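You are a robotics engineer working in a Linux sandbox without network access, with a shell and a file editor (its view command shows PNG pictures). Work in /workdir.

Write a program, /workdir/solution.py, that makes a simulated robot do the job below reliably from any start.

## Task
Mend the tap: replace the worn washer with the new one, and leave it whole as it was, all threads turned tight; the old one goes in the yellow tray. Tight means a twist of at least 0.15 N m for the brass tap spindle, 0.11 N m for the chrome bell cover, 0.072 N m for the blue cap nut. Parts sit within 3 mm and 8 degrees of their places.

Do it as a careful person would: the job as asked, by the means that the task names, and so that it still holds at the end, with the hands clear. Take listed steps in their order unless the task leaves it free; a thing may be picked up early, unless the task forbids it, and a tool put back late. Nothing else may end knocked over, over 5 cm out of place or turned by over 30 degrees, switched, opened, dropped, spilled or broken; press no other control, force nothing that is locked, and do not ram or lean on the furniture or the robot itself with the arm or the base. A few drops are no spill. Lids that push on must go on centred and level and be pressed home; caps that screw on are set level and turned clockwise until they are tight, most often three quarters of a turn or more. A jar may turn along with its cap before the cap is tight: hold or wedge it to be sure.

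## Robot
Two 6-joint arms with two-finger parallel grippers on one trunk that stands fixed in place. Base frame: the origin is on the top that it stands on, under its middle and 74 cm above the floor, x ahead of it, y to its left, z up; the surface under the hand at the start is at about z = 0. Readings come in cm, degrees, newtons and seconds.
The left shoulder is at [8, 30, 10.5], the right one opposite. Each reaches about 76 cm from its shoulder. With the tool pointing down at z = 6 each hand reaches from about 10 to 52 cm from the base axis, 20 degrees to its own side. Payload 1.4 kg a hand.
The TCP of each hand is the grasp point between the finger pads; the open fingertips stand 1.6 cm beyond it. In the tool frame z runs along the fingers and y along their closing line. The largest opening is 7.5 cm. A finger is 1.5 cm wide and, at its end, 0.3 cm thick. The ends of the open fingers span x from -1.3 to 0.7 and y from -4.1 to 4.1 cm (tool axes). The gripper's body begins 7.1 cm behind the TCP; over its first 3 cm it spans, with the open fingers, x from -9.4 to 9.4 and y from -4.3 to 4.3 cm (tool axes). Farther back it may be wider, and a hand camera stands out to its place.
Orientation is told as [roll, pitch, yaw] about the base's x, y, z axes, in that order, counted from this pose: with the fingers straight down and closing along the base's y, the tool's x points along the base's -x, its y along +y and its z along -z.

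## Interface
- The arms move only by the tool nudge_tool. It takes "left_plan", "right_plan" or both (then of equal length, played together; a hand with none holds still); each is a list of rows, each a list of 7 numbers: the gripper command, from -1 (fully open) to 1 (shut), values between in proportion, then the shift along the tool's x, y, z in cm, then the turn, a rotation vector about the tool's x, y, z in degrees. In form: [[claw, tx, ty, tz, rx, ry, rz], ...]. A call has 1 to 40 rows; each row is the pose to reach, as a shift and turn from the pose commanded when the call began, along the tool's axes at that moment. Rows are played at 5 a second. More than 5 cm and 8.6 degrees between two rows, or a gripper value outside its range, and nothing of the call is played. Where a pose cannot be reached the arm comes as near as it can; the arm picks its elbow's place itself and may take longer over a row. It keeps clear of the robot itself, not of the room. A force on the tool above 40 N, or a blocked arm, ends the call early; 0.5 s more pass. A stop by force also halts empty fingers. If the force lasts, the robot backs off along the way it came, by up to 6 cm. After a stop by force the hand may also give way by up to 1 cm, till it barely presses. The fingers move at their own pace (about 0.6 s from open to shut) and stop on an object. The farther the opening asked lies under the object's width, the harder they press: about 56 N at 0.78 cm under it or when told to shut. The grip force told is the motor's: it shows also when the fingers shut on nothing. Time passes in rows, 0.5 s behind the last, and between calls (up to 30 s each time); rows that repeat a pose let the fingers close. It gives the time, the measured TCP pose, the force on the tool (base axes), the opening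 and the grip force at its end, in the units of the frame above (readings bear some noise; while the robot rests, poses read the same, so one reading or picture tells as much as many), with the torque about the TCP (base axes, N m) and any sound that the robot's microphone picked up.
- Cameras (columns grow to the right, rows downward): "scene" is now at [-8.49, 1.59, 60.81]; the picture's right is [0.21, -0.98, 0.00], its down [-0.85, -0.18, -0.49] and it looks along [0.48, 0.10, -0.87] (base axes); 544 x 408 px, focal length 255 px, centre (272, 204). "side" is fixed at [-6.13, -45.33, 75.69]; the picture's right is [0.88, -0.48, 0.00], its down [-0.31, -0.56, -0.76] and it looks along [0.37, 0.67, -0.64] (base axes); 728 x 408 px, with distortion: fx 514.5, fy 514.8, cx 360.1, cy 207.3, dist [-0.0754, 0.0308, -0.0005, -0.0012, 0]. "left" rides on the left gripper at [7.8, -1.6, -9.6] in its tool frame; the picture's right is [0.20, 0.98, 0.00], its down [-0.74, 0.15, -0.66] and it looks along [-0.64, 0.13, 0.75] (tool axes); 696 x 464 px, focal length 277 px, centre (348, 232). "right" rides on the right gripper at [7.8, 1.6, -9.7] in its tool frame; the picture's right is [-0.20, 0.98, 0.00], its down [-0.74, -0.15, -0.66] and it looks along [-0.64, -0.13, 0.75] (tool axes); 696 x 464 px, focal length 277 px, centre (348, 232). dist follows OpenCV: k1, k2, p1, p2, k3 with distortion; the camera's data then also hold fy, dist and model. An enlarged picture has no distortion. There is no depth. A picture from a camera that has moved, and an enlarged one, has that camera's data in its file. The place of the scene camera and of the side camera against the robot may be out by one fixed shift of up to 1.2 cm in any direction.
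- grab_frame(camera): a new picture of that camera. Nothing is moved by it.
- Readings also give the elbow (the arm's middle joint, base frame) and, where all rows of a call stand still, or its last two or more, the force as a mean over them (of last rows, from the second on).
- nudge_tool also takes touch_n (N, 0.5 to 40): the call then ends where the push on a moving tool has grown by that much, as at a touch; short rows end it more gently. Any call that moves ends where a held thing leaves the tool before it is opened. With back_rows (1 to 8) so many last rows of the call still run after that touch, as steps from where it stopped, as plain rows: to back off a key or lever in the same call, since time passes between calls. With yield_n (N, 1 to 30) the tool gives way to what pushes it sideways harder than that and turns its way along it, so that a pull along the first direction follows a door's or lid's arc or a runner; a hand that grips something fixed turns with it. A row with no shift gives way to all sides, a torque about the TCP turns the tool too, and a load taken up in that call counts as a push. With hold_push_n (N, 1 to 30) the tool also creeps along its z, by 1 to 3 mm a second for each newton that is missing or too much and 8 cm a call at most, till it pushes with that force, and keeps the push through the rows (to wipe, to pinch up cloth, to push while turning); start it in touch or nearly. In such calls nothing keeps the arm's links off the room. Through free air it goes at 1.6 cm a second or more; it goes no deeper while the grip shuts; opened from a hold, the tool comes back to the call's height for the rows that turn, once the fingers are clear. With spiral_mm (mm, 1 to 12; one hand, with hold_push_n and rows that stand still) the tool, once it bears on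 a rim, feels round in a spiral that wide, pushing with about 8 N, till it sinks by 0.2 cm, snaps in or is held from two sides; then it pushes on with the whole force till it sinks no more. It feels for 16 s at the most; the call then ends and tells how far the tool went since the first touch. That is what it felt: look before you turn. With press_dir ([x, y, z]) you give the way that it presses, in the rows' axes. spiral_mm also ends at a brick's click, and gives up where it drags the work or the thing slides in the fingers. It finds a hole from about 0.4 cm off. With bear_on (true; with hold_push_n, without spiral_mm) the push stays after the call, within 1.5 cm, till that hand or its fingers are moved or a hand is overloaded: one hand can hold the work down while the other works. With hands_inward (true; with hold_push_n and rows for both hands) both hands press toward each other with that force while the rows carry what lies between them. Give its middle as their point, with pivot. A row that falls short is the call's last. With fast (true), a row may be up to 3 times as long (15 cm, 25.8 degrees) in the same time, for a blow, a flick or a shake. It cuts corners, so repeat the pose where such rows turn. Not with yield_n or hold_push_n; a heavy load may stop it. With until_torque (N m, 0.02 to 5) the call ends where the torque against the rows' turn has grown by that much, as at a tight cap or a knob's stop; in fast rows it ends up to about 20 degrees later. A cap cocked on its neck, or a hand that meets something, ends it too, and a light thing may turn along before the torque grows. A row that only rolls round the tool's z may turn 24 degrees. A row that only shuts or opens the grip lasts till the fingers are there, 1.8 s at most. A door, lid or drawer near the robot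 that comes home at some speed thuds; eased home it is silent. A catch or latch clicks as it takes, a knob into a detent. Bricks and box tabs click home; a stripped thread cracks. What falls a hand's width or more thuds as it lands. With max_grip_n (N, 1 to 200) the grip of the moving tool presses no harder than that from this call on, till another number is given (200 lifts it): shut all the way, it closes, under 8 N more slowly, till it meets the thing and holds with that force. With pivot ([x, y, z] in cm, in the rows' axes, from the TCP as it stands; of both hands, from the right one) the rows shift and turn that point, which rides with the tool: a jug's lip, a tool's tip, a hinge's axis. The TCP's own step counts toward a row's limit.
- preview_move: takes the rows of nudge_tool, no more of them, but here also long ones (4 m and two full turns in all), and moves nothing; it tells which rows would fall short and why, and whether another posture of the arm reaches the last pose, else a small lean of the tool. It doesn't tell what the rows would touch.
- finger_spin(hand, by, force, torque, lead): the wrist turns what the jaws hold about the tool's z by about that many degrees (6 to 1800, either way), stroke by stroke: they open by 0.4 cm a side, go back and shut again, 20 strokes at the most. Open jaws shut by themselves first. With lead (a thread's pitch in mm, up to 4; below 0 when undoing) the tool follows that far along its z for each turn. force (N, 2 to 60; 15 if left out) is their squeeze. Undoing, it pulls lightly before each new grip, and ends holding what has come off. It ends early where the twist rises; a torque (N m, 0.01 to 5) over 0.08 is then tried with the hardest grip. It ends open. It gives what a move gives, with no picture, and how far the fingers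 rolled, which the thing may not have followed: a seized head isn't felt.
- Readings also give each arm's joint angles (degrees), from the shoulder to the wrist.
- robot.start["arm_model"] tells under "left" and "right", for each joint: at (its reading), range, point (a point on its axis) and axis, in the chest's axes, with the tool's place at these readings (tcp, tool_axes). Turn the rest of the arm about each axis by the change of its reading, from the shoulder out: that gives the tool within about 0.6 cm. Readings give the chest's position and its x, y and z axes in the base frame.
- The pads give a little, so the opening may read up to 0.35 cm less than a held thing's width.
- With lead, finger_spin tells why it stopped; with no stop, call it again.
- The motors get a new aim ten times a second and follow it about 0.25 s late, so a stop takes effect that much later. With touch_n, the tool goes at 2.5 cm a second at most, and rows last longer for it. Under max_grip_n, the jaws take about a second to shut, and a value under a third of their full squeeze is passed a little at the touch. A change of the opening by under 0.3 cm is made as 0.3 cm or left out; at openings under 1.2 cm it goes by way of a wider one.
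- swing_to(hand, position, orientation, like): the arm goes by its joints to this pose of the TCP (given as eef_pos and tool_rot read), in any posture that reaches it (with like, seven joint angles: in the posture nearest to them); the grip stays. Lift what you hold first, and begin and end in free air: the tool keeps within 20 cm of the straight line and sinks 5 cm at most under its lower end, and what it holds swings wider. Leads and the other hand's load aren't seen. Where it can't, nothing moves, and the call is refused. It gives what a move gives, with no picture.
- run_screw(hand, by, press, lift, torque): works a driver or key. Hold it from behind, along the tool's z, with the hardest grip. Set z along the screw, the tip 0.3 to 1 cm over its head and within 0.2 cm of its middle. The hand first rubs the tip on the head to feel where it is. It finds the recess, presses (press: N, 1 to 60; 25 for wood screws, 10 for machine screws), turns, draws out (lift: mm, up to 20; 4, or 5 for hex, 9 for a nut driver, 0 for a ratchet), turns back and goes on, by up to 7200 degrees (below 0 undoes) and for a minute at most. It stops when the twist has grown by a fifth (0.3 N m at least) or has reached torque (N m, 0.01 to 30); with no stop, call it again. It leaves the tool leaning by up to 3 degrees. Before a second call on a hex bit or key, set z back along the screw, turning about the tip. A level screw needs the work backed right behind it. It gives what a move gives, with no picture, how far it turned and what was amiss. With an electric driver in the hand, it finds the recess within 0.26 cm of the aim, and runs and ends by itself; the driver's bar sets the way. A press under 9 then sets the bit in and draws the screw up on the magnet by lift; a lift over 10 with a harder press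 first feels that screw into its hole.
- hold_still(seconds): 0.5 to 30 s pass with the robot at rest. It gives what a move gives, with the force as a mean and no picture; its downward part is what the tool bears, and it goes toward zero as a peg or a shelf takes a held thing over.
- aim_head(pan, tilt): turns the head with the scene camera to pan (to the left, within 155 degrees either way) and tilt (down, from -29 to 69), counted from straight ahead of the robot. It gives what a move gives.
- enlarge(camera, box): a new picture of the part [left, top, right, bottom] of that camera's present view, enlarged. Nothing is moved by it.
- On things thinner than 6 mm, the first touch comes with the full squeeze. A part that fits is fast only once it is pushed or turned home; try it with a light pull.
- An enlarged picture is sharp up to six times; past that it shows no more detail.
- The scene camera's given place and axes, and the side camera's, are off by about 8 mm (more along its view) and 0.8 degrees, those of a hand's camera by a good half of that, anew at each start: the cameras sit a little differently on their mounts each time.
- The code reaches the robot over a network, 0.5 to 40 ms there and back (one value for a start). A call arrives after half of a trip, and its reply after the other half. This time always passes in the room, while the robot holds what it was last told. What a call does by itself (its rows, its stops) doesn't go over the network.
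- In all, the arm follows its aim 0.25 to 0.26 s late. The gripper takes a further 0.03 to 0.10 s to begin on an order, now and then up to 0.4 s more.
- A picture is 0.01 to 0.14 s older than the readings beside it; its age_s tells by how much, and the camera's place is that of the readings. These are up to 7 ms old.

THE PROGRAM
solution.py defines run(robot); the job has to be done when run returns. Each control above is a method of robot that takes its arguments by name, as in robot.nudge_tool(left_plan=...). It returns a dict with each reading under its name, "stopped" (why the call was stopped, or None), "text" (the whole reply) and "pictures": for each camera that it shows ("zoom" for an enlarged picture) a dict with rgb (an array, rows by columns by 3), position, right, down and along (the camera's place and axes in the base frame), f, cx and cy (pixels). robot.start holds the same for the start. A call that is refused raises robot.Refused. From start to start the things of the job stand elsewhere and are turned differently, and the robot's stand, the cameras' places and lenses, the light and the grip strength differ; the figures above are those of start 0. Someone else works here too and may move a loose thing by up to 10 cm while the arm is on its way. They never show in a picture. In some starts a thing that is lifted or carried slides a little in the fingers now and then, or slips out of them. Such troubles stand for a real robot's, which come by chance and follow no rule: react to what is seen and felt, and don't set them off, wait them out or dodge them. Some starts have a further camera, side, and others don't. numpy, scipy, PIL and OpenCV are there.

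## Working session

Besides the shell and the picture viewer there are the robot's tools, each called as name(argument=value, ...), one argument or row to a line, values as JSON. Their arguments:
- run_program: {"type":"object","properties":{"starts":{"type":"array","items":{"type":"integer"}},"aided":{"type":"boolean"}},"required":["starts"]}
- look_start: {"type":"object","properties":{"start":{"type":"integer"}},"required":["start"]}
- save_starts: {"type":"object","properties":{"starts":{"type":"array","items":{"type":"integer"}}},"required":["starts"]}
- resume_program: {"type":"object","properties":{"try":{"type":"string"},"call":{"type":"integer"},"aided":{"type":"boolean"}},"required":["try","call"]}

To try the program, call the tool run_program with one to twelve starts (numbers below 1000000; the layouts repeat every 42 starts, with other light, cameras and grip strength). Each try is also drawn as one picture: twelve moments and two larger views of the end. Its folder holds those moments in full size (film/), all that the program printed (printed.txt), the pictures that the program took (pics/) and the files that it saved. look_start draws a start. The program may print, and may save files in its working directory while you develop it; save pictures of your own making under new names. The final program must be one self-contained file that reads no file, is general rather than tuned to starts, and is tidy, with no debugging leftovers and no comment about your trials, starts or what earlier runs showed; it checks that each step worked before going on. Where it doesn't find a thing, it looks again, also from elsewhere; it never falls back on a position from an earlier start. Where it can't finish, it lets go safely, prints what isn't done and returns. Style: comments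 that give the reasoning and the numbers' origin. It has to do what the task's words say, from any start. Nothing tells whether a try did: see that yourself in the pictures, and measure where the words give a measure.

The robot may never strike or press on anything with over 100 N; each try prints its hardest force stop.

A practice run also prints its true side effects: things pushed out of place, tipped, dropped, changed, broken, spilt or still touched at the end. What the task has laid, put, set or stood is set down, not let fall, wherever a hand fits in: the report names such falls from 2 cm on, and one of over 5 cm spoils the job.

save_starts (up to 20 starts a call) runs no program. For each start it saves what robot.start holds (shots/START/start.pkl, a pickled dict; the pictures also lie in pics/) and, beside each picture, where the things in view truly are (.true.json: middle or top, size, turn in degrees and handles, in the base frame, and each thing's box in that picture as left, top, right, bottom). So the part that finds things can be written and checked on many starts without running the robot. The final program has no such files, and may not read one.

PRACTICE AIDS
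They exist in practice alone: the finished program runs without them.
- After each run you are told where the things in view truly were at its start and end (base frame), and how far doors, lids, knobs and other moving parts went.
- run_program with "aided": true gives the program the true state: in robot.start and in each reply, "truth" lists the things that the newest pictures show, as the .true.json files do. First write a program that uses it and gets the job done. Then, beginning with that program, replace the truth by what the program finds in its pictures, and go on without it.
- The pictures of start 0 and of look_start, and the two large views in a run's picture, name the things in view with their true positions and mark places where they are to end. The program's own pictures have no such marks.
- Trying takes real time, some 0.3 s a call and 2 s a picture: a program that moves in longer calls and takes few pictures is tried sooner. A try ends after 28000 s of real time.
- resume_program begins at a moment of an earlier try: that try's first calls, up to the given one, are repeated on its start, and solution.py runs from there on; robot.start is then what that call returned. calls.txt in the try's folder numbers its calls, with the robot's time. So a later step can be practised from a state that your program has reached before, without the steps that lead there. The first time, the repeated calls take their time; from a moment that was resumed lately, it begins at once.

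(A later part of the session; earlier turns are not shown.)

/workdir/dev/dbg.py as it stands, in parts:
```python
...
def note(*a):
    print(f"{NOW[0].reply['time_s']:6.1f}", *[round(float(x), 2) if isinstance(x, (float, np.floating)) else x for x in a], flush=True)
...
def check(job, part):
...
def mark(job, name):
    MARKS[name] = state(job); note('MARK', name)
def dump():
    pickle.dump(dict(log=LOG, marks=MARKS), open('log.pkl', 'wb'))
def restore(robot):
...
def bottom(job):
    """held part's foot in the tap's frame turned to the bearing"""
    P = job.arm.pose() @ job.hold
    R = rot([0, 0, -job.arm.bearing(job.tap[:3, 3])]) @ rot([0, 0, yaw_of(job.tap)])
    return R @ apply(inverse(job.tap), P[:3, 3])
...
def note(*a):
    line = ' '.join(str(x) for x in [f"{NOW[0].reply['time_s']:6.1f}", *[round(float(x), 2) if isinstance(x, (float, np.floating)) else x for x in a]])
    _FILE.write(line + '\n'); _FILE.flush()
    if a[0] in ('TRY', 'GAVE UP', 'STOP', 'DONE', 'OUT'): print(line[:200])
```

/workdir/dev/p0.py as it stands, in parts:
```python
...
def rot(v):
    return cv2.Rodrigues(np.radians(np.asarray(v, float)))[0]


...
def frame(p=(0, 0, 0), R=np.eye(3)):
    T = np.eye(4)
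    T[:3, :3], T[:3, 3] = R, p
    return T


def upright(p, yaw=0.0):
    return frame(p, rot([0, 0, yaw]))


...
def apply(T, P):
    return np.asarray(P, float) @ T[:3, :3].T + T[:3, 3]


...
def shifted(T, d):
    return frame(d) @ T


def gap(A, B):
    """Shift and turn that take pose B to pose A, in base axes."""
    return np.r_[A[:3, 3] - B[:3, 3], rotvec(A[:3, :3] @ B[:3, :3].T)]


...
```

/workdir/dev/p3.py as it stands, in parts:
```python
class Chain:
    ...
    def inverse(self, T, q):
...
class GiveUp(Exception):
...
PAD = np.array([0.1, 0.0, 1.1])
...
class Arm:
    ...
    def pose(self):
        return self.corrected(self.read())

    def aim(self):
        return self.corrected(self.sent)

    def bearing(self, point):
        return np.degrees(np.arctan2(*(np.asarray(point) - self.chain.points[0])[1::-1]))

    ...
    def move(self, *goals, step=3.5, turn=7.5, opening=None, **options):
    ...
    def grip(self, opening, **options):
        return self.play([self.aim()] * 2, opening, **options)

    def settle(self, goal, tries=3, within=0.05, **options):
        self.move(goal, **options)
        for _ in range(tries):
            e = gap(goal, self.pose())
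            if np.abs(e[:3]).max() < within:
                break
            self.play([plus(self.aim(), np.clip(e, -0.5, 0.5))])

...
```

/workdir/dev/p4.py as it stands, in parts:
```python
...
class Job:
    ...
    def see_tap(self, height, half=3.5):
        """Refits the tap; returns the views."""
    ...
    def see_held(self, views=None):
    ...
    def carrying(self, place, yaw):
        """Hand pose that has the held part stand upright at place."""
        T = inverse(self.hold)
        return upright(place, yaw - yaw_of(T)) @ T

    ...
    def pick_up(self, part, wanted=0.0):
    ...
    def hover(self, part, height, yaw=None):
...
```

```bash
cd /workdir/dev; cat model0.py par.json p3.py
```

```text
PAR=dict(gtip=1.6,fl_z1=6.15,py0=6.2,pz0=0.0,l_rb=2.2,l_z0=0.0,px=7.0,py=6.5,pz=1.0,bx=3.0,by0=5.5,by1=6.5,bz=7.0,bev=0.08,
 b_r0=1.3,b_z0=2.5,b_r1=1.85,b_z1=3.3,b_r2=1.95,b_z2=5.7,fl_r=2.2,fl_z0=5.75,th_r=1.8,th_z=6.9,th_r2=1.7,top=7.0,bore=1.0,bore_r=1.12,
 sp_r=0.85,sp_z=4.2,sp_y=3.6,sp_R=2.4,sp_a=80.0,in_r=1.2,nut=2.0,nut_y=4.2,nut2=2.4,nut_y2=5.0,
 c_r0=0.85,c_z0=0.3,c_R=1.05,c_z1=1.2,c_r1=0.97,c_r2=0.75,c_z2=1.55,c_r3=0.4,c_z3=1.75,c_top=1.8,
 h_r=1.05,h_ch=0.1,h_r0=0.45,h_r1=0.4,h_d1=1.8,h_r2=0.57,h_d2=2.25,h_r3=0.55,h_d3=2.6,h_r4=0.27,h_sq=0.36,h_z=0.6,
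 l_r=2.2,l_z1=2.2,l_r2=1.3,l_z2=4.3,l_r3=1.0,l_top=4.7,l_hole=0.65,
 s_r0=0.95,s_z0=0.6,s_z1=2.2,s_r1=0.9,s_z2=3.3,s_r2=0.55,s_z3=3.75,s_z4=5.7,s_sq=0.35,s_z5=6.7,s_r3=0.23,s_z6=7.48,s_r4=0.14,
 w_r=0.95,w_z=0.5,w_s=0.3,w_z1=3.35,w_s2=0.2,w_top=3.45,
 f0a=-0.25,f0b=0.45,f0t=0.2,f1a=-0.5,f1b=0.6,f1t=0.32,f2a=-2.0,f2b=0.85,f2t=0.75,f3a=-3.2,f3b=1.1,f3t=1.5,f4a=-4.5,f4b=1.5,f4t=3.3)
FZ=(-3.6,-2.4,-1.2,0.0,1.3,1.6)
for k,(a,b,t) in enumerate(((-2.6,1.1,1.7),(-2.2,0.95,1.05),(-1.75,0.85,0.62),(-1.3,0.7,0.38),(-0.8,0.5,0.2),(-0.2,0.3,0.14))):
    PAR.update({f'g{k}a':a,f'g{k}b':b,f'g{k}c':b-0.05,f'g{k}d':a*0.6,f'g{k}t':t})
def lying(V,turn):
    return V@rot([0,90,0]).T@rot([0,0,turn]).T
def build(P,names=None):
    globals().update(P); out={}
    def want(n): return names is None or n in names
    if want('holder'):
        ring=lathe([(sp_r,0)],24)[0]
        tube=[ring@rot([90,0,0]).T+[0,-1.5,sp_z]]
        for a in np.linspace(0,sp_a,7):
            tube.append((ring@rot([90,0,0]).T+[0,0,sp_R])@rot([a,0,0]).T+[0,-sp_y,sp_z-sp_R])
        out['holder']=Shape([('green',slab(-px,px,-py0,py,pz0,pz,bev),'round'),('green',slab(-bx,bx,by0,by1,0.5,bz,bev),'round'),
          ('brass',lathe([(b_r0,b_z0),(b_r1,b_z1),(b_r2,fl_z0)]),'round'),('brass',lathe([(fl_r,fl_z0),(fl_r,fl_z1),(fl_r-0.05,fl_z1+0.05)],48),'round'),
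          ('brass',lathe([(th_r,6.1),(th_r,th_z),(th_r2,top)],48),'round'),circle('brass',bore_r,top),circle('brass',th_r2,top),
          ('brass',np.array(tube),'round'),('brass',lying(lathe([(in_r,1.5),(in_r,nut_y)],24),90)+[0,0,sp_z],'round'),
          ('brass',lying(lathe([(nut,nut_y),(nut,by0)],6),90)+[0,0,sp_z],'round')])
    if want('cap'):
        dome=[(c_r1*np.cos(a),c_z1+(c_top-c_z1)*np.sin(a)) for a in np.radians(np.arange(0,89,11))]
        out['cap']=Shape([('blue',lathe([(c_r0,0),(c_r0,c_z0)]),'round'),('blue',lathe([(c_R,c_z0),(c_R,c_z1)],12),'round'),('blue',lathe(dome),'round')])
    if want('handle'):
        arm=lathe([(h_r0,0.9),(h_r1,h_d1),(h_r2,h_d2),(h_r3,h_d3),(h_r4,2.9)],16)
        out['handle']=Shape([('chrome',lathe([(h_r-h_ch,0),(h_r,h_ch),(h_r,1.2-h_ch),(h_r-h_ch,1.2)]),'round'),('chrome',block(-h_sq,h_sq,-h_sq,h_sq,1.199,1.201),'mark')]+[('chrome',lying(arm,t)+[0,0,h_z],'round') for t in (0,90,180,270)])
    if want('bell'):
        out['bell']=Shape([('chrome',lathe([(l_r,l_z0),(l_rb,l_z1),(l_r2,l_z2),(l_r3,l_top)],48),'round'),circle('chrome',l_rb,l_z1),circle('chrome',l_r3,l_top),circle('chrome',l_hole,l_top)])
    if want('spindle'):
        out['spindle']=Shape([('brass',lathe([(s_r0,0),(s_r0,s_z0)])),('brass',lathe([(1.386,s_z0),(1.386,s_z1)],6,30)),
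          ('brass',lathe([(s_r1,s_z1),(s_r1,s_z2),(s_r2,s_z3),(s_r2,s_z4)]),'round'),('brass',lathe([(s_r3,s_z5),(s_r3,s_z6),(s_r4,7.6)],24),'round')])
    out['square']=Shape([('brass',block(-s_sq,s_sq,-s_sq,s_sq,s_z4,s_z5))])
    for n,c in (('new','red'),('worn','dark')):
        if want(n): out[n]=Shape([(c,lathe([(w_r,0),(w_r,w_z)])),('brass',lathe([(w_s,w_z),(w_s,w_z1),(w_s2,w_top)],24),'round'),circle('brass',w_s2,w_top)])
    for n,sg in (('fa',1),('fb',-1)):
        if want(n):
            V=np.concatenate([block(P[f'g{k}a'],P[f'g{k}b'],min(0,sg*P[f'g{k}t']),max(0,sg*P[f'g{k}t']),z,z)[:1] for k,z in enumerate(FZ[:-1]+(P['gtip'],))])
            out[n]=Shape([('dark',V,'round')])
    out['root']=Shape([('dark',block(-6,1.6,-9,9,-7.5,-3.3))])
    out['ra']=Shape([('dark',np.concatenate([block(-4.6,1.2,0,3.6,-7,-7)[:1],block(-3.3,0.8,0,1.65,-3.6,-3.6)[:1]]))])
    out['rb']=Shape([('dark',np.concatenate([block(-4.6,1.2,-3.6,0,-7,-7)[:1],block(-3.3,0.8,-1.65,0,-3.6,-3.6)[:1]]))])
    out['palm']=Shape([('dark',block(-4,2.2,-5,5,-9,-7.0))])
    return out
SEAT=dict(cap=13.3,handle=12.1,bell=6.2,spindle=6.4,new=5.55,worn=5.55,holder=0)
def draw(view,sets,crop=None,scale=1):
    im=view.rgb[:,:,::-1].copy()
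    if scale!=1: im=cv2.resize(im,None,fx=scale,fy=scale,interpolation=cv2.INTER_CUBIC)
    for s,T in sets:
        if s.view is not view: continue
        uv=(view.project(apply(T,s.local))+0.5)*scale-0.5
        ok=(np.abs(s.error(T))<1.2)&(s.weight>0.01)
        for p,o in zip(uv,ok): cv2.circle(im,tuple(np.round(p*16).astype(int)),14,(0,255,0) if o else (0,0,255),-1,cv2.LINE_AA,4)
    return im
{"gtip": 1.3993207662030254, "fl_z1": 6.169332200552384, "py0": 5.988154819527484, "pz0": 0.2245535693696289, "l_rb": 2.2242769973373036, "l_z0": 0.0, "px": 6.981858331308375, "py": 6.469245933691698, "pz": 1.3536166489256711, "bx": 2.979084794290263, "by0": 5.312030234257608, "by1": 6.2742219824238, "bz": 6.575892601045329, "bev": 0.18900777022773937, "b_r0": 1.1573049847433043, "b_z0": 2.8242375099513315, "b_r1": 1.6189803394340456, "b_z1": 3.4262097879741518, "b_r2": 1.9509491515870618, "b_z2": 5.7, "fl_r": 2.1529167000644005, "fl_z0": 5.715680669511237, "th_r": 1.77, "th_z": 6.886376240902153, "th_r2": 1.6929266531670177, "top": 7.1, "bore": 1.0, "bore_r": 1.1778284482958548, "sp_r": 0.8221223201143225, "sp_z": 4.205307112974201, "sp_y": 4.1485898599818425, "sp_R": 1.9409412102236783, "sp_a": 80.0, "in_r": 1.0295803395523526, "nut": 2.0842384876737032, "nut_y": 4.873939622149462, "nut2": 2.0091432379209766, "nut_y2": 4.892989665821719, "c_r0": 0.7919092912508067, "c_z0": 0.22615809153979508, "c_R": 1.05, "c_z1": 1.0888078772649592, "c_r1": 0.9778664397613267, "c_r2": 0.7550558726914615, "c_z2": 1.55, "c_r3": 0.43211374220974746, "c_z3": 1.75, "c_top": 1.6941880724889238, "h_r": 1.1407908222186804, "h_ch": 0.08806047141014897, "h_r0": 0.4348795120511365, "h_r1": 0.38099741017368133, "h_d1": 1.7972845800154198, "h_r2": 0.5489269651642218, "h_d2": 2.2231129856904164, "h_r3":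 0.5467377307707624, "h_d3": 2.5940860571063666, "h_r4": 0.3091630782544353, "h_sq": 0.38061304197236395, "h_z": 0.5902074979794658, "l_r": 2.2105990350443543, "l_z1": 2.3429736769297715, "l_r2": 1.4079713827773341, "l_z2": 4.298470710944103, "l_r3": 1.0777570538913277, "l_top": 4.7, "l_hole": 0.6585050866224573, "s_r0": 0.884352785769099, "s_z0": 0.6421887899677077, "s_z1": 2.083156495784604, "s_r1": 0.8873576655088519, "s_z2": 3.478076878450303, "s_r2": 0.5623574189630363, "s_z3": 3.782707131191506, "s_z4": 5.684242395956474, "s_sq": 0.3655864825008122, "s_z5": 6.712596693857438, "s_r3": 0.1917066237004865, "s_z6": 7.51742729906526, "s_r4": 0.14, "w_r": 0.95, "w_z": 0.43149001974214646, "w_s": 0.3313635386871066, "w_z1": 3.227388178625992, "w_s2": 0.22421886695571497, "w_top": 3.3530848750907087, "f0a": -0.25, "f0b": 0.45, "f0t": 0.2, "f1a": -0.5, "f1b": 0.6, "f1t": 0.32, "f2a": -2.0, "f2b": 0.85, "f2t": 0.75, "f3a": -3.2, "f3b": 1.1, "f3t": 1.5, "f4a": -4.5, "f4b": 1.5, "f4t": 3.3, "g0a": -3.300000000001095, "g0b": 0.7518942448626861, "g0c": 0.7340684142112142, "g0d": -1.556484750276501, "g0t": 1.6226745285494457, "g1a": -2.850000000001095, "g1b": 0.7123023248898553, "g1c": 0.8192197199960368, "g1d": -1.320000000005887, "g1t": 1.1148343335076165, "g2a": -2.2562541966924066, "g2b": 0.6389158512972061, "g2c": 0.7482839885188325, "g2d": -1.050000000005887, "g2t": 0.7258445516673668, "g3a": -1.7258917953582065, "g3b": 0.6580709541587335, "g3c": 0.7873593742745709, "g3d": -0.7800000000058869, "g3t": 0.5050449212544055, "g4a": -0.5506489530886375, "g4b": 0.6798998687571494, "g4c": 0.7585030923121564, "g4d": -0.48000000000588683, "g4t": 0.2537991978934333, "g5a": -0.32755287425890334, "g5b": 0.543265112289303, "g5c": 0.24299685199748486, "g5d": -0.11636778593862487, "g5t": 0.16999999999890478}

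class Chain:
    """The arm's six joints, from the model that the robot gives."""

    def __init__(self, model, chest):
        used = [j for j, (low, high) in enumerate(model['range']) if high > low]
        self.used = used
        self.zero, self.limits, self.points, axes = (np.array(model[k], float)[used] for k in ('at', 'range', 'point', 'axis'))
        self.points, self.axes = self.points + chest, unit(axes)
        u, _, vt = np.linalg.svd(np.array(model['tool_axes'], float).T)
        self.home = frame(np.array(model['tcp']) + chest, u @ vt)

    def forward(self, q, jacobian=False):
        T, axes, points = np.eye(4), [], []
        for axis, point, angle in zip(self.axes, self.points, q - self.zero):
            axes.append(T[:3, :3] @ axis)
            points.append(apply(T, point))
            R = rot(axis * angle)
            T = T @ frame(point - R @ point, R)
        T = T @ self.home
        if jacobian:
            return T, np.c_[np.radians(np.cross(axes, T[:3, 3] - np.array(points))), axes].T
        return T

    def inverse(self, T, q):
        q = np.array(q, float)
        for _ in range(40):
            now, J = self.forward(q, True)
            e = gap(T, now)
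            if np.abs(e).max() < 1e-4:
                return q
            step = np.linalg.solve(J.T @ J + 1e-5 * np.eye(6), J.T @ e)
            q = q + step * min(1.0, 20 / np.abs(step).max())
        return None


class GiveUp(Exception):
    pass


PAD = np.array([0.1, 0.0, 1.1])


def hand_at(point, yaw, lean):
    R = rot([0, 0, yaw]) @ rot([0, -lean, 0]) @ DOWN
    return frame(np.asarray(point, float) - R @ PAD, R)


class Arm:
    def __init__(self, robot):
        self.robot, self.reply = robot, robot.start
        self.chain = Chain(robot.start['arm_model']['left'], np.array(robot.start['chest position']))
        self.offsets = np.zeros(6)
        self.sent = self.read()
        self.opening = 7.5
        self.told_mount = inverse(self.sent) @ camera_pose(robot.start['pictures']['left'])
        self.mount = self.told_mount
        self.lens = View(robot.start['pictures']['left'])

    def read(self):
        roll, pitch, yaw = self.reply['left_tool_rot']
        return frame(self.reply['left_eef_pos'], rot([0, 0, yaw]) @ rot([0, pitch, 0]) @ rot([roll, 0, 0]) @ DOWN)

    def joints(self):
        return np.array(self.reply['left_joint angles'])[self.chain.used]

    def width(self):
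        return self.reply['left_grip_width']

    def corrected(self, told):
        q = self.chain.inverse(told, self.joints())
        return told if q is None else self.chain.forward(q + self.offsets)

    def pose(self):
        return self.corrected(self.read())

    def aim(self):
        return self.corrected(self.sent)

    def bearing(self, point):
        return np.degrees(np.arctan2(*(np.asarray(point) - self.chain.points[0])[1::-1]))

    def solve(self, T, margin=1.0):
        seed = np.array([-self.bearing(T[:3, 3]), 15.0, 80.0, 65.0, 90.0, 0.0])
        q = self.chain.inverse(T, seed)
        if q is None:
            return None
        q = q - self.offsets
        return q if np.all((q > self.chain.limits[:, 0] + margin) & (q < self.chain.limits[:, 1] - margin)) else None

    def play(self, poses, opening=None, **options):
        openings = np.broadcast_to(self.opening if opening is None else opening, len(poses))
        rows = []
        for T, width in zip(poses, openings):
            q = self.solve(T, 0.0)
            if q is None:
                raise GiveUp('a pose is out of reach')
            order = self.chain.forward(q)
            step = inverse(self.sent) @ order
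            rows.append([float(v) for v in (1 - width / 3.75, *step[:3, 3], *rotvec(step[:3, :3]))])
        self.reply = self.robot.nudge_tool(left_plan=rows, **options)
        if self.reply['stopped']: note('STOP', self.reply['stopped'])
        self.opening = float(openings[-1])
        self.sent = self.read() if self.reply['stopped'] else order
        return self.reply['stopped']

    def move(self, *goals, step=3.5, turn=7.5, opening=None, **options):
        poses, last = [], self.aim()
        for goal in goals:
            d = gap(goal, last)
            n = int(max(1, np.linalg.norm(d[:3]) / step + 1, np.linalg.norm(d[3:]) / turn + 1))
            poses += [plus(last, d * k / n) for k in range(1, n + 1)]
            last = goal
        poses.append(last)
        for i in range(0, len(poses), 40):
            stopped = self.play(poses[i:i + 40], opening, **options)
            if stopped:
                return stopped
        return None

    def grip(self, opening, **options):
        return self.play([self.aim()] * 2, opening, **options)

    def settle(self, goal, tries=3, within=0.05, **options):
        self.move(goal, **options)
        for _ in range(tries):
            e = gap(goal, self.pose())
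            if np.abs(e[:3]).max() < within:
                break
            self.play([plus(self.aim(), np.clip(e, -0.5, 0.5))])

    def fingers(self, tool):
        half = self.width() / 2
        return [(SHAPES[n], tool @ frame([0, y, 0])) for n, y in (('fa', half), ('fb', -half), ('ra', half), ('rb', -half), ('palm', 0))]

    def look(self, point=None, half=None):
        if point is None:
            picture = self.robot.grab_frame(camera='left')['pictures']['left']
        else:
            self.lens.pose = self.pose() @ self.mount
            picture = self.robot.enlarge(camera='left', box=self.lens.box(point, half))['pictures']['zoom']
        told = camera_pose(picture) @ inverse(self.told_mount)
        tool = self.corrected(told)
        view = View(picture, tool @ self.mount)
        view.told, view.tool = told, tool
        return view
```

```bash
cd /workdir/dev; cat p4.py
```

```text
class Part:
    def __init__(self, name, seat, grip, width, opening, period=0, pitch=0.0, turns=0, tight=0.0, squeeze=25):
        self.name, self.seat, self.grip, self.width, self.opening = name, seat, grip, width, opening
        self.period, self.pitch, self.turns, self.tight, self.squeeze = period, pitch, turns, tight, squeeze
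        self.shape = SHAPES[name]
        self.on_tap = frame([0, 0, seat])
        self.pose = None


CLEAR = 17.2
STROKE = 120.0


class Job:
    def __init__(self, robot):
        self.robot, self.arm = robot, Arm(robot)
        self.cap = Part('cap', 13.3, 0.85, 2.0, 3.6, 30, 0.08, 2200, 0.072)
        self.handle = Part('handle', 12.1, 0.75, 2.6, 5.0, 90)
        self.bell = Part('bell', 6.2, 1.25, 4.3, 6.0, 0, 0.15, 1140, 0.11)
        self.spindle = Part('spindle', 6.4, 1.6, 2.37, 4.2, 60, 0.15, 1500, 0.15)
        self.worn = Part('worn', 5.55, 2.65, 0.6, 2.6)
        self.new = Part('new', 5.55, 2.65, 0.6, 2.6)
        self.new.on_tap = None
        self.parts = [self.worn, self.new, self.spindle, self.bell, self.handle, self.cap]
        self.lean, self.tap, self.held, self.hold = 24.0, None, None, None

    # ------------------------------------------------------------ seeing
    def tap_group(self):
        return [(SHAPES['holder'], np.eye(4))] + [(p.shape, p.on_tap) for p in self.parts
                                                  if p.on_tap is not None and p not in (self.worn, self.new)]

    def in_the_way(self, view):
        return self.arm.fingers(view.tool) + ([(self.held.shape, view.tool @ self.hold)] if self.held else [])

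    def find_fingers(self, views):
        arm = self.arm
        near = [View(dict(rgb=v.rgb, f=v.f, cx=v.centre[0] + 0.5, cy=v.centre[1] + 0.5), arm.told_mount) for v in views]
        group, root = arm.fingers(np.eye(4))[:2], (SHAPES['root'], np.eye(4))
        ray, sigma = unit(PAD - arm.told_mount[:3, 3]), [0.35] * 3 + [0.3] * 3
        tries = [search(near[k:] + near[:k], group, frame(d * ray), arm.told_mount, sigma, [root], 20, 1)
                 for d in (-1.0, -0.5, 0.0, 0.5, 1.0) for k in (0, 1)]
        T, _, quality, _ = max(tries, key=lambda t: t[2])
        note('fingers', quality, T[:3, 3])
        if quality < 0.6:
            raise GiveUp('the hand camera does not show the fingertips')
        arm.mount = inverse(T) @ arm.told_mount

    def survey(self):
        arm = self.arm
        foot = self.tap[:3, 3]
        b = arm.bearing(foot)
        back = -rot([0, 0, b])[:, 0]
        arm.move(hand_at([*apply(arm.aim(), PAD)[:2], 19.0], 0, 24), opening=7.5)
        views = []
        for away, height, turn in ((6, 18.5, 0), (2, 18, -50), (2, 18, 50), (7, 15, 0)):
            goal = hand_at(foot + away * back + height * Z, b + turn, 26)
            if arm.solve(goal) is None:
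                continue
            arm.move(goal)
            views.append(arm.look())
            if len(views) == 1:
                tips = arm.look(apply(arm.pose(), [0, 0, 0.5]), 3.4)
        self.find_fingers(views + [tips])
        seen = []
        for view in views:
            view.pose = view.tool @ arm.mount
            T, x, quality, _ = search([view], self.tap_group(), self.tap, view.tool, [1.2] * 3 + [4] * 3, arm.fingers(view.tool))
            note('survey', quality, x)
            if quality > 0.45:
                seen.append((arm.chain.inverse(view.told, arm.joints()), inverse(T) @ view.tool))
        if len(seen) < 2:
            raise GiveUp('the hand camera does not show the tap')

        def misfit(x):
            tap = upright([x[6], x[7], 0], x[8])
            return np.concatenate([gap(arm.chain.forward(q + x[:6]), tap @ tool) / ([0.1] * 3 + [0.35] * 3) for q, tool in seen] + [x[:6] / 2.5])
        best = least_squares(misfit, np.r_[np.zeros(6), foot[:2], yaw_of(self.tap)], loss='soft_l1', f_scale=2.0)
        arm.offsets, self.tap = best.x[:6], upright([*best.x[6:8], 0], best.x[8])
        note('offsets', best.x, 'cost', best.cost)
        foot = self.tap[:3, 3]
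        b = arm.bearing(foot)
        for self.lean in range(16, 36, 2):
            if all(arm.solve(hand_at(foot + z * Z, b + turn, self.lean), 2.5) is not None
                   for z, turn in ((15.6, -62), (15.6, 62), (CLEAR, -46), (CLEAR, 46), (CLEAR + 1, 0), (9, -90), (9, 90))):
                break
        note('lean', self.lean)

    def see_tap(self, height, half=3.5):
        """Refits the tap; returns the views."""
        arm = self.arm
        wide = arm.look()
        T0 = upright(self.tap[:3, 3], yaw_of(self.tap))
        about, sigma = frame(T0[:3, 3] + 8 * Z), [1.5, 1.5, 0.3, 0.5, 0.5, 5]
        others = self.in_the_way(wide)
        T, x, quality, _ = search([wide], self.tap_group(), T0, about, sigma, others, 25, 3)
        if quality < 0.4:
            raise GiveUp('the tap is not where it was')
        views = [wide, arm.look(apply(T, [0, 0, height]), half)]
        self.tap, x, quality, _ = fit(views, self.tap_group(), T0, about, sigma, others, x, (6, 4, 3))
        note('tap', quality, x)
        return views

    def see_held(self, views=None):
        arm, part = self.arm, self.held
        if views is None:
            views = [arm.look(), arm.look(apply(arm.pose() @ self.hold, part.shape.middle), part.shape.size * 0.6 + 0.6)]
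        tool = views[0].tool
        about = upright(apply(tool, PAD), yaw_of(tool))
        sigma = [0.4, 0.12, 0.4, 1.0, 1.5, 8 if part.period else 0.01]
        T, x, quality, _ = search(views, [(part.shape, np.eye(4))], tool @ self.hold, about, sigma, arm.fingers(tool), 15, 3)
        note('held', part.name, quality, x)
        if quality > 0.35:
            self.hold = inverse(tool) @ T
        return quality

    def see_loose(self, part):
        arm = self.arm
        wide = arm.look()
        about, sigma = frame(apply(part.pose, [0, 0, part.grip])), [1.5, 1.5, 0.25, 0.7, 0.7, 8 if part.period else 0.01]
        group, others = [(part.shape, np.eye(4))], arm.fingers(wide.tool)
        T, x, quality, _ = search([wide], group, part.pose, about, sigma, others, 45, 3)
        views = [wide, arm.look(apply(T, part.shape.middle), part.shape.size * 0.6 + 0.6)]
        T, x, quality, _ = fit(views, group, part.pose, about, sigma, others, x, (8, 5, 3, 3))
        note('loose', part.name, quality, x)
        if quality < 0.35:
            raise GiveUp(f'the {part.name} is not where it was')
        part.pose = T

    # ------------------------------------------------------------ handling
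    def grip_yaw(self, part, pose, wanted):
        if not part.period:
            return wanted
        return wanted + wrap(yaw_of(pose) + part.period / 2 - wanted, part.period)

    def travel(self, goal, opening=None):
        """Up, across at a height that clears the tap, and down."""
        arm = self.arm
        here = arm.aim()
        top = [shifted(T, max(0.0, CLEAR - apply(T, PAD)[2]) * Z) for T in (here, goal)]
        top = [self.reachable(T) for T in top]
        if arm.move(*top, goal, opening=opening):
            raise GiveUp('the arm met something on its way')

    def reachable(self, T):
        """T, leaned outward about the pads as far as the wrist needs."""
        for extra in range(0, 40, 2):
            leaned = T @ frame(PAD, rot([0, -extra, 0])) @ frame(-PAD)
            if self.arm.solve(leaned, 2.0) is not None:
                return leaned
        raise GiveUp('a pose is out of reach')

    def carrying(self, place, yaw):
        """Hand pose that has the held part stand upright at place."""
        T = inverse(self.hold)
        return upright(place, yaw - yaw_of(T)) @ T

    def arc(self, centre, start, by, rise, step):
        n = int(np.ceil(abs(by) / step))
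        return [frame(centre + rise * k / n * Z, rot([0, 0, by * k / n])) @ frame(-centre) @ start for k in range(1, n + 1)]

    def close_on(self, part):
        self.arm.grip(0.0, max_grip_n=part.squeeze)
        note('closed', part.name, self.arm.width())
        return abs(self.arm.width() - part.width) < 0.45

    def take_off(self, part):
        arm = self.arm
        b = arm.bearing(self.tap[:3, 3])
        top = max(p.seat + p.shape.height for p in self.parts if p.on_tap is not None)
        above = max(top + 1.8, 12.0)
        self.travel(hand_at(apply(self.tap, [0, 0, above]) - 2 * rot([0, 0, b])[:, 0], b, self.lean), part.opening)
        self.see_tap(top - 2.0)
        seat = self.tap @ part.on_tap
        centre = apply(seat, [0, 0, part.grip])
        yaw = self.grip_yaw(part, seat, b - STROKE / 2 if part.pitch else b)
        arm.move(hand_at(centre + (above - centre[2]) * Z, yaw, self.lean), hand_at(centre + 0.8 * Z, yaw, self.lean))
        arm.settle(hand_at(centre, yaw, self.lean), 1, step=1.0)
        if not self.close_on(part):
            raise GiveUp(f'the fingers missed the {part.name}')
        hold = inverse(arm.pose()) @ seat
        if part.pitch:
            self.unscrew(part, centre, yaw)
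        part.on_tap, self.held, self.hold = None, part, hold
        top = max([7.1] + [p.seat + p.shape.height for p in self.parts if p.on_tap is not None])
        arm.move(shifted(arm.aim(), (top + 0.8 + part.grip - apply(arm.aim(), PAD)[2]) * Z), step=1.5)
        centre = apply(arm.aim(), PAD)
        arm.move(hand_at(centre, b, self.lean))
        if abs(arm.width() - part.width) > 0.45:
            raise GiveUp(f'the {part.name} slipped')
        self.see_held()
        check(self, part)

    def unscrew(self, part, centre, yaw):
        arm = self.arm
        rise = part.pitch * STROKE / 360
        for stroke in range(1, int(part.turns / STROKE * 1.5)):
            rows = self.arc(centre, hand_at(centre, yaw, self.lean), STROKE, rise, 20)
            arm.play(rows + rows[-1:], 0.0, fast=True)
            centre = centre + rise * Z
            if stroke == 1: note('stroke', arm.width(), gap(arm.pose(), arm.aim()), arm.reply['left_moment'])
            if stroke * STROKE > part.turns - 3 * STROKE:
                before = arm.pose()[2, 3]
                arm.move(shifted(rows[-1], 0.8 * Z))
                note('pull', stroke, arm.pose()[2, 3] - before)
                if arm.pose()[2, 3] - before > 0.5:
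                    return
                arm.move(rows[-1])
            rows = rows[-1:] * 2 + self.arc(centre, rows[-1], -STROKE, 0, 24)
            arm.play(rows + rows[-1:] * 3, [part.opening - 0.4] * (len(rows) + 1) + [0.0] * 2, fast=True)
        raise GiveUp(f'the {part.name} does not come off')

    def set_down(self, place):
        arm, part = self.arm, self.held
        b = arm.bearing(place)
        self.travel(self.reachable(self.carrying(place + 1.5 * Z, b)))
        self.see_held()
        arm.move(self.reachable(self.carrying(place - 0.5 * Z, b)), step=0.4)
        part.pose = arm.pose() @ self.hold
        note('set', part.name, part.pose[:3, 3] - place, tilt_of(part.pose), arm.reply['left_contact_force'])
        arm.move(shifted(arm.aim(), 0.5 * (arm.pose() - arm.aim())[2, 3] * Z))
        arm.grip(part.opening)
        part.pose = upright(part.pose[:3, 3], yaw_of(part.pose))
        self.held = None
        arm.move(shifted(arm.aim(), (part.shape.height - part.grip + 2.0) * Z), step=2.0)

    def pick_up(self, part, wanted=0.0):
        arm = self.arm
        b = arm.bearing(part.pose[:3, 3])
        yaw = self.grip_yaw(part, part.pose, b + wanted)
        above = part.shape.height + 2.5
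        self.travel(hand_at(apply(part.pose, [0, 0, above]) - 1.0 * rot([0, 0, yaw])[:, 0], yaw, self.lean), part.opening)
        self.see_loose(part)
        centre = apply(part.pose, [0, 0, part.grip])
        yaw = self.grip_yaw(part, part.pose, yaw)
        arm.move(hand_at(centre + (above - part.grip) * Z, yaw, self.lean), hand_at(centre + 0.8 * Z, yaw, self.lean), step=2.0)
        arm.settle(hand_at(centre, yaw, self.lean), 2, step=1.0)
        hold = inverse(arm.pose()) @ part.pose
        if not self.close_on(part):
            raise GiveUp(f'the fingers missed the {part.name}')
        hold[1, 3] = 0.0
        self.held, self.hold, part.pose = part, hold, None
        arm.move(shifted(arm.aim(), 3 * Z), step=1.5)
        self.see_held()
        check(self, part)

    def hover(self, part, height, yaw=None):
        arm = self.arm
        b = arm.bearing(self.tap[:3, 3])
        yaw = b if yaw is None else yaw
        self.travel(self.carrying(apply(self.tap, [0, 0, height + 1.0]), yaw))
        for _ in range(2):
            self.see_held(self.see_tap(height + 0.5))
            arm.settle(self.carrying(apply(self.tap, [0, 0, height]), yaw))
            check(self, part)
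```

```bash
cd /workdir/dev; cat dbg.py r1.py r2.py mk.py show.py
```

```text
import pickle, time, json
np.set_printoptions(precision=2, suppress=True, linewidth=200)
LOG = []; COUNT = [0]; NOW = [None]
def note(*a):
    print(f"{NOW[0].reply['time_s']:6.1f}", *[round(float(x), 2) if isinstance(x, (float, np.floating)) else x for x in a], flush=True)
LONG = dict(cap='blue cap nut', handle='chrome cross handle', bell='chrome bell cover', spindle='brass tap spindle', worn='worn washer', new='new washer', tap='tap in its holder', tray='grey parts tray', yellow='yellow tray')
TRUTH = {}
def learn(r):
    for t in r.get('truth', []): TRUTH[t['name']] = t
def T_(n): return TRUTH.get(LONG[n])
def check(job, part):
    if not TRUTH: return
    learn(job.robot.grab_frame(camera='left')); COUNT[0] += 1
    t = T_(part.name)
    if t is None: return
    mine = job.arm.pose() @ job.hold if job.held is part else (part.pose if part.pose is not None else job.tap @ part.on_tap)
    rel = rot([0, 0, -job.arm.bearing(job.tap[:3, 3])])
    note('   CHECK', part.name, 'mine', rel @ (apply(mine, [0, 0, part.shape.height / 2]) - job.tap[:3, 3]), 'tilt', tilt_of(mine), 'yaw', wrap(yaw_of(mine) - yaw_of(job.tap)),
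         'true', rel @ (np.array(t['centre']) - AXIS[0]), 'tilt', t['tilt'], 'yaw', wrap(t['yaw'] - T_('tap')['yaw']), 'holder', T_('tap')['centre'][:2], T_('tap')['yaw'])
AXIS = [None]
_look = Arm.look
def look(self, *a):
    v = _look(self, *a); v.number = COUNT[0]; COUNT[0] += 1; return v
Arm.look = look
_fit = fit
DEPTH = [0]
def record(views, group, T0, about, sigma, others, out):
    names = {id(s): n for n, s in SHAPES.items()}
    LOG.append(dict(t=NOW[0].reply['time_s'], views=[(getattr(v, 'number', None), v.pose) for v in views], spec=[(names.get(id(s)), l) for s, l in group], T0=T0, about=about, sigma=sigma,
                    others=[(names.get(id(s)), l) for s, l in others], T=out[0], x=out[1], q=out[2]))
def fit(views, group, T0, about, sigma, others=(), *a, **k):
    out = _fit(views, group, T0, about, sigma, others, *a, **k)
    if not DEPTH[0]: record(views, group, T0, about, sigma, others, out)
    return out
_search = search
def search(views, group, T0, about, sigma, others=(), *a, **k):
    DEPTH[0] += 1
    out = _search(views, group, T0, about, sigma, others, *a, **k)
    DEPTH[0] -= 1
    record(views, group, T0, about, sigma, others, out)
    return out
def state(job):
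    a = job.arm
    return dict(arm={k: getattr(a, k) for k in ('offsets', 'sent', 'opening', 'told_mount', 'mount')}, lean=job.lean, tap=job.tap, held=job.held and job.held.name, hold=job.hold,
                parts={p.name: (p.on_tap, p.pose) for p in job.parts}, axis=AXIS[0], t=a.reply['time_s'], chain=vars(a.chain))
MARKS = {}
def mark(job, name):
    MARKS[name] = state(job); note('MARK', name)
def dump():
    pickle.dump(dict(log=LOG, marks=MARKS), open('log.pkl', 'wb'))
def restore(robot):
    S = SAVED
    def init(self, robot):
        self.robot, self.reply = robot, robot.start
        self.chain = Chain.__new__(Chain); vars(self.chain).update(S['chain']); vars(self).update(S['arm'])
        self.lens = View(dict(rgb=np.zeros((464, 696, 3), np.uint8), f=276.8, cx=348, cy=232), np.eye(4))
    Arm.__init__ = init
    job = Job(robot); NOW[0] = job.arm; AXIS[0] = S['axis']
    job.lean, job.tap, job.hold = S['lean'], S['tap'], S['hold']
    for p in job.parts:
        p.on_tap, p.pose = S['parts'][p.name]
        if p.name == S['held']: job.held = p
    vars(job).update(S.get('more', {}))
    learn(robot.start); learn(robot.grab_frame(camera='scene')); COUNT[0] += 1
    return job
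def bottom(job):
    """held part's foot in the tap's frame turned to the bearing"""
    P = job.arm.pose() @ job.hold
    R = rot([0, 0, -job.arm.bearing(job.tap[:3, 3])]) @ rot([0, 0, yaw_of(job.tap)])
    return R @ apply(inverse(job.tap), P[:3, 3])
import builtins
_FILE = open('out.txt', 'w')
def note(*a):
    line = ' '.join(str(x) for x in [f"{NOW[0].reply['time_s']:6.1f}", *[round(float(x), 2) if isinstance(x, (float, np.floating)) else x for x in a]])
    _FILE.write(line + '\n'); _FILE.flush()
    if a[0] in ('TRY', 'GAVE UP', 'STOP', 'DONE', 'OUT'): print(line[:200])
def run(robot):
    job = Job(robot); NOW[0] = job.arm; learn(robot.start); arm = job.arm
    AXIS[0] = np.array([*T_('cap')['centre'][:2], 0])
    job.tap = upright(AXIS[0], T_('tap')['yaw'])
    try:
        job.survey()
        for n in ('tray', 'new'): print(T_(n))
        off = job.tap[:3, 3] - AXIS[0]
        tray = upright([*T_('tray')['centre'][:2], 0.5], T_('tray')['yaw'])
        job.new.pose = upright([*T_('new')['centre'][:2], 0.5]) ; print('washer in tray', apply(inverse(tray), job.new.pose[:3, 3]))
        spots = dict(cap=[-6.5, -8.5], handle=[-1, -2.5], bell=[6, 2.5], spindle=[1, 8])
        w = apply(inverse(tray), job.new.pose[:3, 3])
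        for part in (job.cap, job.handle, job.bell, job.spindle):
            job.take_off(part); mark(job, 'off ' + part.name)
            job.set_down(apply(tray, [*spots[part.name], 0])); check(job, part)
        mark(job, 'bare')
        job.take_off(job.worn)
        job.set_down(np.array([*T_('yellow')['centre'][:2], 0.4]) + off); check(job, job.worn)
        job.pick_up(job.new); mark(job, 'new')
        job.hover(job.new, 7.6); mark(job, 'hover new')
        arm.move(shifted(arm.aim(), -2.4 * Z), step=0.4); note('in', gap(arm.pose(), arm.aim())); check(job, job.new)
        arm.grip(2.6); job.held = None; job.new.on_tap = frame([0, 0, 5.55]); arm.move(shifted(arm.aim(), 4 * Z)); check(job, job.new)
        job.pick_up(job.spindle); mark(job, 'spindle')
        job.hover(job.spindle, 9.5); mark(job, 'hover spindle')
    except GiveUp as e:
        note('GAVE UP', e)
    finally:
        dump()
def run(robot):
    job = restore(robot); arm = job.arm
    try:
        part = job.new
        job.hold = job.hold @ frame([0,0,2.65], rot([0,0,0])) @ frame([0,0,-2.65])
        b = arm.bearing(job.tap[:3, 3]); Rb = rot([0, 0, b])
        about = upright(apply(arm.pose(), PAD), b)
        P = arm.pose() @ job.hold
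        job.hold = inverse(arm.pose()) @ about @ frame(R=rot([0, -3, 0])) @ inverse(about) @ P
        job.hover(part, 7.6)
        for push in (0.3, 0.55):
          for dx, dy in [(.15, 0), (.3, 0), (-.35, 0), (0, .2), (0, .35), (0, -.2), (0, -.35), (.2, .2)]:
            goal = job.carrying(apply(job.tap, [0, 0, 7.35]) + Rb @ [dx, dy, 0], b)
            arm.move(shifted(goal, 0.4 * Z)); arm.settle(goal)
            job.see_held(job.see_tap(8.0)); before = bottom(job)
            low = shifted(arm.aim(), -(0.25 + push) * Z)
            arm.move(low, step=0.3); zs = [bottom(job)[2]]
            for r in (0.2, 0.35, 0.5, 0.6):
                a = np.radians(np.arange(8) * 60)
                arm.play([shifted(low, [r * np.cos(t), r * np.sin(t), 0]) for t in a] + [low])
                zs.append(bottom(job)[2])
                if zs[-1] < 6.9: break
            arm.move(shifted(low, -0.5 * Z))
            note('TRY', push, dx, dy, before, np.array(zs), bottom(job), tilt_of(arm.pose() @ job.hold))
            arm.move(shifted(arm.aim(), 1.5 * Z))
        check(job, part)
    except GiveUp as e:
        note('GAVE UP', e)
    finally:
        dump()
import sys,json,pickle,base64
out=open('p0.py').read().replace('import numpy as np\n','import numpy as np\nfrom scipy.optimize import least_squares\n',1)+open('p1.py').read()
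m=open('model0.py').read(); m=m[:m.index('SEAT=')]
out+=m+'PAR.update('+repr({k:round(v,3) for k,v in json.load(open('par.json')).items()})+')\nSHAPES=build(PAR)\n'
out+=''.join(open(f).read() for f in ('p3.py','p4.py','dbg.py'))
if len(sys.argv)>3:
    st=pickle.load(open(f'../runs/{sys.argv[2]}/log.pkl','rb'))['marks'][sys.argv[3]]
    out+='SAVED=pickle.loads('+repr(pickle.dumps(st))+')\n'
    calls=[l.split() for l in open(f'../runs/{sys.argv[2]}/calls.txt') if l[0].isdigit()]
    print('resume at', [c for c in calls if abs(float(c[1])-st['t'])<0.06 and c[3]=='nudge_tool'])
out+=open(sys.argv[1]).read()
open('../solution.py','w').write(out)
import sys,pickle,glob,os,json
import numpy as np, cv2
from scipy.optimize import least_squares
from mont import mont
from ov import load
np.set_printoptions(precision=2, suppress=True, linewidth=200)
D=os.path.dirname(os.path.abspath(__file__))
for f in ('p0.py','p1.py','model0.py'): exec(open(f'{D}/{f}').read())
PAR.update(json.load(open(f'{D}/par.json'))); M=build(PAR)
def records(run):
    run=glob.glob(f'{D}/../runs/{run}')[0]
    pics=sorted((f[:-4] for f in glob.glob(run+'/pics/*.png') if not os.path.basename(f).startswith('000')),key=lambda f:int(os.path.basename(f).split('_')[0]))
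    L=pickle.load(open(run+'/log.pkl','rb'))['log']
    for r in L: r['files']=[pics[n] if n is not None else None for n,_ in r['views']]; r['names']=[n for n,_ in r['spec']]; r['run']=os.path.basename(run)
    return [r for r in L if None not in r['files'] and None not in r['names']]
def views(r): return [View(load(f),p) for f,(_,p) in zip(r['files'],r['views'])]
def overlay(r,k=-1,T=None,M=M):
    v=views(r)[k]; T=r['T'] if T is None else T
    s=Samples(v,[(M[n],l) for n,l in r['spec']],T,[(M[n],l) for n,l in r['others'] if n],4)
    if len(s.local)>0: s.match(T,4)
    im=draw(v,[(s,T)] if len(s.local) else [])
    cv2.putText(im,f"{r['run']} t{r['t']:.0f} {r['names'][-1]} q{r['q']:.2f}",(4,18),0,.6,(255,0,255),2); return im
if __name__=='__main__':
    # show.py COLS SCALE run:name[:t0[:t1]] ...
    ims=[]
    for a in sys.argv[3:]:
        run,name,*t=a.split(':'); t=[float(x) for x in t]; t0=t[0] if t else 0; t1=t[1] if len(t)>1 else (t0+1 if t else 1e9)
        rs=[r for r in records(run) if r['names'][0]==name and t0-0.5<=r['t']<=t1]
        rs=[r for r in rs if not any(o is not r and o['files'][0]==r['files'][0] and len(o['files'])>len(r['files']) for o in rs)]
        ims+=[overlay(r) for r in rs]
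    mont(ims,int(sys.argv[1]),'/workdir/v/a.png',float(sys.argv[2]))
```

```bash
cd /workdir; cat runs/013_start4/calls.txt | sed -n '225,275p' | cut -c1-140; cat dev/mont.py dev/ov.py; cat shots/0/pics/000_scene.true.json | head -60
```

```text
225 367.0 s nudge_tool
226 367.1 s grab_frame
227 367.1 s grab_frame
228 367.1 s enlarge
229 368.1 s nudge_tool
230 368.9 s nudge_tool
231 369.6 s nudge_tool
232 369.6 s grab_frame
233 371.7 s nudge_tool
234 371.7 s grab_frame
235 372.8 s nudge_tool
236 373.9 s nudge_tool
237 374.0 s grab_frame
238 377.5 s nudge_tool
239 377.5 s grab_frame
240 377.6 s enlarge
241 379.3 s nudge_tool
242 380.2 s nudge_tool
243 380.9 s nudge_tool
244 381.6 s nudge_tool
245 383.7 s nudge_tool
246 385.0 s nudge_tool
247 385.1 s grab_frame
248 385.1 s enlarge
249 385.1 s grab_frame
250 389.1 s nudge_tool
251 389.1 s grab_frame
252 389.1 s enlarge
253 390.1 s nudge_tool
254 391.0 s nudge_tool
255 391.7 s nudge_tool
256 392.4 s nudge_tool
257 392.4 s grab_frame
258 392.4 s grab_frame
259 392.5 s enlarge
260 393.5 s nudge_tool
261 394.2 s nudge_tool
262 394.9 s nudge_tool
263 395.6 s nudge_tool
264 395.6 s grab_frame
import sys,cv2,numpy as np
def mont(ims,cols,out,scale=1.0):
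    ims=[cv2.imread(i) if isinstance(i,str) else i for i in ims]
    h=max(i.shape[0] for i in ims); w=max(i.shape[1] for i in ims)
    ims=[cv2.copyMakeBorder(i,0,h-i.shape[0],0,w-i.shape[1],cv2.BORDER_CONSTANT) for i in ims]
    while len(ims)%cols: ims.append(np.zeros_like(ims[0]))
    im=np.vstack([np.hstack(ims[i:i+cols]) for i in range(0,len(ims),cols)])
    if scale!=1: im=cv2.resize(im,None,fx=scale,fy=scale,interpolation=cv2.INTER_AREA if scale<1 else cv2.INTER_CUBIC)
    cv2.imwrite(out,im)
if __name__=='__main__':
    mont(sys.argv[3:],int(sys.argv[1]),'/workdir/v/a.png',float(sys.argv[2]))
from base import *
from mont import mont
def load(f):
    d=json.load(open(f+'.json')); d={k:np.array(v) if isinstance(v,list) else v for k,v in d.items()}
    d['rgb']=cv2.imread(f+'.png')[:,:,::-1].copy(); return d
def proj(d,P):
    X=(np.atleast_2d(P)-d['position'])@np.array([d['right'],d['down'],d['along']]).T
    return X[:,:2]/X[:,2:]*d['f']+[d['cx'],d['cy']]
def poly(im,uv,c=(0,0,255),closed=True):
    cv2.polylines(im,[np.round(uv*16).astype(np.int32)],closed,c,1,cv2.LINE_AA,4)
def circ(r,z): 
    a=np.linspace(0,2*np.pi,60); return np.c_[r*np.cos(a),r*np.sin(a),a*0+z]
if __name__=='__main__':
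    ims=[]
    for n in ('005','048','051','054'):
        d=load(f'../runs/005_start7/pics/{n}_left'); im=d['rgb'][:,:,::-1].copy()
        c=np.array([28.8,16.3,0]); R=rot([0,0,-95])
        for r,z in ((1.05,14.3),(2.2,8.6),(2.2,6.2)): poly(im,proj(d,circ(r,z)+c))
        poly(im,proj(d,np.array([[-7,-6.5,1],[7,-6.5,1],[7,6.5,1],[-7,6.5,1]])@R.T+c))
        poly(im,proj(d,np.array([[-6,-5,1.8],[6,-5,1.8],[6,5,1.8],[-6,5,1.8]])@rot([0,0,-104]).T+[36.5,-9.2,0]))
        poly(im,proj(d,np.array([[-11,-13,1.7],[11,-13,1.7],[11,13,1.7],[-11,13,1.7]])@rot([0,0,-83]).T+[37.1,41.5,0]))
        ims.append(im[:300])
    mont(ims,2,'../v/a.png')
{"time_s": 0.0, "things": [{"name": "tap in its holder", "centre": [33.4, 23.3, 3.6], "size": [14.0, 13.3, 7.1], "yaw": -120.0, "tilt": 0, "foot_top_z": [0.0, 7.1], "box": [199, 136, 264, 195]}, {"name": "new washer", "centre": [26.0, 40.5, 2.2], "size": [1.9, 1.9, 3.4], "yaw": -91.0, "tilt": 0, "foot_top_z": [0.5, 3.9]}, {"name": "chrome cross handle", "centre": [33.5, 23.2, 12.7], "size": [5.8, 5.8, 1.2], "yaw": -120.0, "tilt": 0, "foot_top_z": [12.1, 13.3], "box": [215, 130, 234, 145]}, {"name": "chrome bell cover", "centre": [33.5, 23.2, 8.6], "size": [4.4, 4.4, 4.7], "yaw": -120.0, "tilt": 0, "foot_top_z": [6.2, 10.9], "box": [218, 141, 236, 161]}, {"name": "blue cap nut", "centre": [33.5, 23.2, 14.2], "size": [2.1, 2.1, 1.8], "yaw": -120.0, "tilt": 0, "foot_top_z": [13.3, 15.1], "box": [219, 128, 228, 138]}, {"name": "canilla scrap", "top": [30.4, -5.0, 0.4], "size": [11.4, 9.4], "yaw": -107.0}, {"name": "tap leaflet", "centre": [58.0, 18.8, 13.3], "size": [42.0, 19.3, 26.5], "yaw": -91.0, "tilt": 0, "foot_top_z": [0.0, 26.5], "box": [195, 9, 351, 146]}, {"name": "grey parts tray", "centre": [33.1, 45.4, 0.9], "size": [22.0, 26.0,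 1.7], "yaw": -91.0, "tilt": 0, "foot_top_z": [0.0, 1.7], "box": [102, 120, 208, 199]}, {"name": "yellow tray", "centre": [30.4, -5.0, 0.9], "size": [12.0, 10.0, 1.8], "yaw": -107.0, "tilt": 0, "foot_top_z": [0.0, 1.8], "box": [301, 172, 354, 217]}]}
```

View /workdir/start0/pics/000_scene.png

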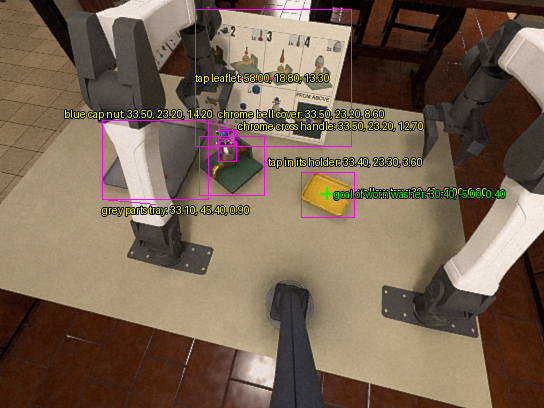

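```bash
cd /workdir/dev; cat >> p4.py <<'EOF'

    def foot(self):
        """Height of the held part's underside on the tap."""
        return apply(inverse(self.tap), (self.arm.pose() @ self.hold)[:3, 3])[2]

    def peck(self, part, rim, yaw, tries=14):
        """Brings the held part's underside down past a rim at that height."""
        arm = self.arm
        axes = rot([0, 0, arm.bearing(self.tap[:3, 3])])
        for out, side in PECKS[:tries]:
            aside = axes @ [out, side, 0]
            arm.settle(self.carrying(apply(self.tap, [0, 0, rim + 0.35]) + aside, yaw))
            self.see_held(self.see_tap(rim + 0.8))
            arm.settle(self.carrying(apply(self.tap, [0, 0, rim + 0.35]) + aside, yaw))
            before = bottom(self)
            arm.move(shifted(arm.aim(), -1.05 * Z), step=0.3)
            lag = (arm.pose() - arm.aim())[2, 3]
            note('TRY', part.name, out, side, before, bottom(self), 'lag', lag)
            if self.foot() < rim - 0.35:
                return
            arm.move(shifted(arm.aim(), 1.3 * Z))
        raise GiveUp(f'the {part.name} does not go in')

PECKS = [(0, 0), (-0.15, 0), (0.15, 0), (0, 0.12), (0, -0.12), (-0.3, 0), (0.3, 0), (-0.15, 0.12), (-0.15, -0.12), (0.15, 0.12), (0.15, -0.12), (0, 0), (-0.45, 0), (0.45, 0)]
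EOF
cat > r3.py <<'EOF'
def run(robot):
    job = restore(robot); arm = job.arm
    try:
        part = job.new
        b = arm.bearing(job.tap[:3, 3])
        about = upright(apply(arm.pose(), PAD), b)
        P = arm.pose() @ job.hold
        job.hold = inverse(arm.pose()) @ about @ frame(R=rot([0, -3, 0])) @ inverse(about) @ P
        job.hover(part, 7.6)
        job.peck(part, 7.1, b)
        arm.move(shifted(arm.aim(), (5.2 - job.foot()) * Z), step=0.4); note('TRY', 'down', bottom(job), gap(arm.pose(), arm.aim())); check(job, part)
        arm.move(shifted(arm.aim(), 0.7 * (arm.pose() - arm.aim())[2, 3] * Z))
        arm.grip(2.6); job.held = None; job.new.on_tap = frame([0, 0, 5.55]); arm.move(shifted(arm.aim(), 4 * Z)); check(job, job.new)
        mark(job, 'washer in')
        part = job.spindle
        job.pick_up(part); mark(job, 'spindle')
        job.hover(part, 9.5); mark(job, 'hover spindle')
        job.peck(part, 9.0, b); check(job, part)
        arm.move(shifted(arm.aim(), (6.4 - job.foot()) * Z), step=0.4); note('TRY', 'down', bottom(job), gap(arm.pose(), arm.aim())); check(job, part)
        mark(job, 'spindle down')
    except GiveUp as e:
        note('GAVE UP', e)
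    finally:
        dump()
EOF
python3 mk.py r3.py 013_start4 'hover new'
```

```text
resume at [['231', '369.6', 's', 'nudge_tool']]
```

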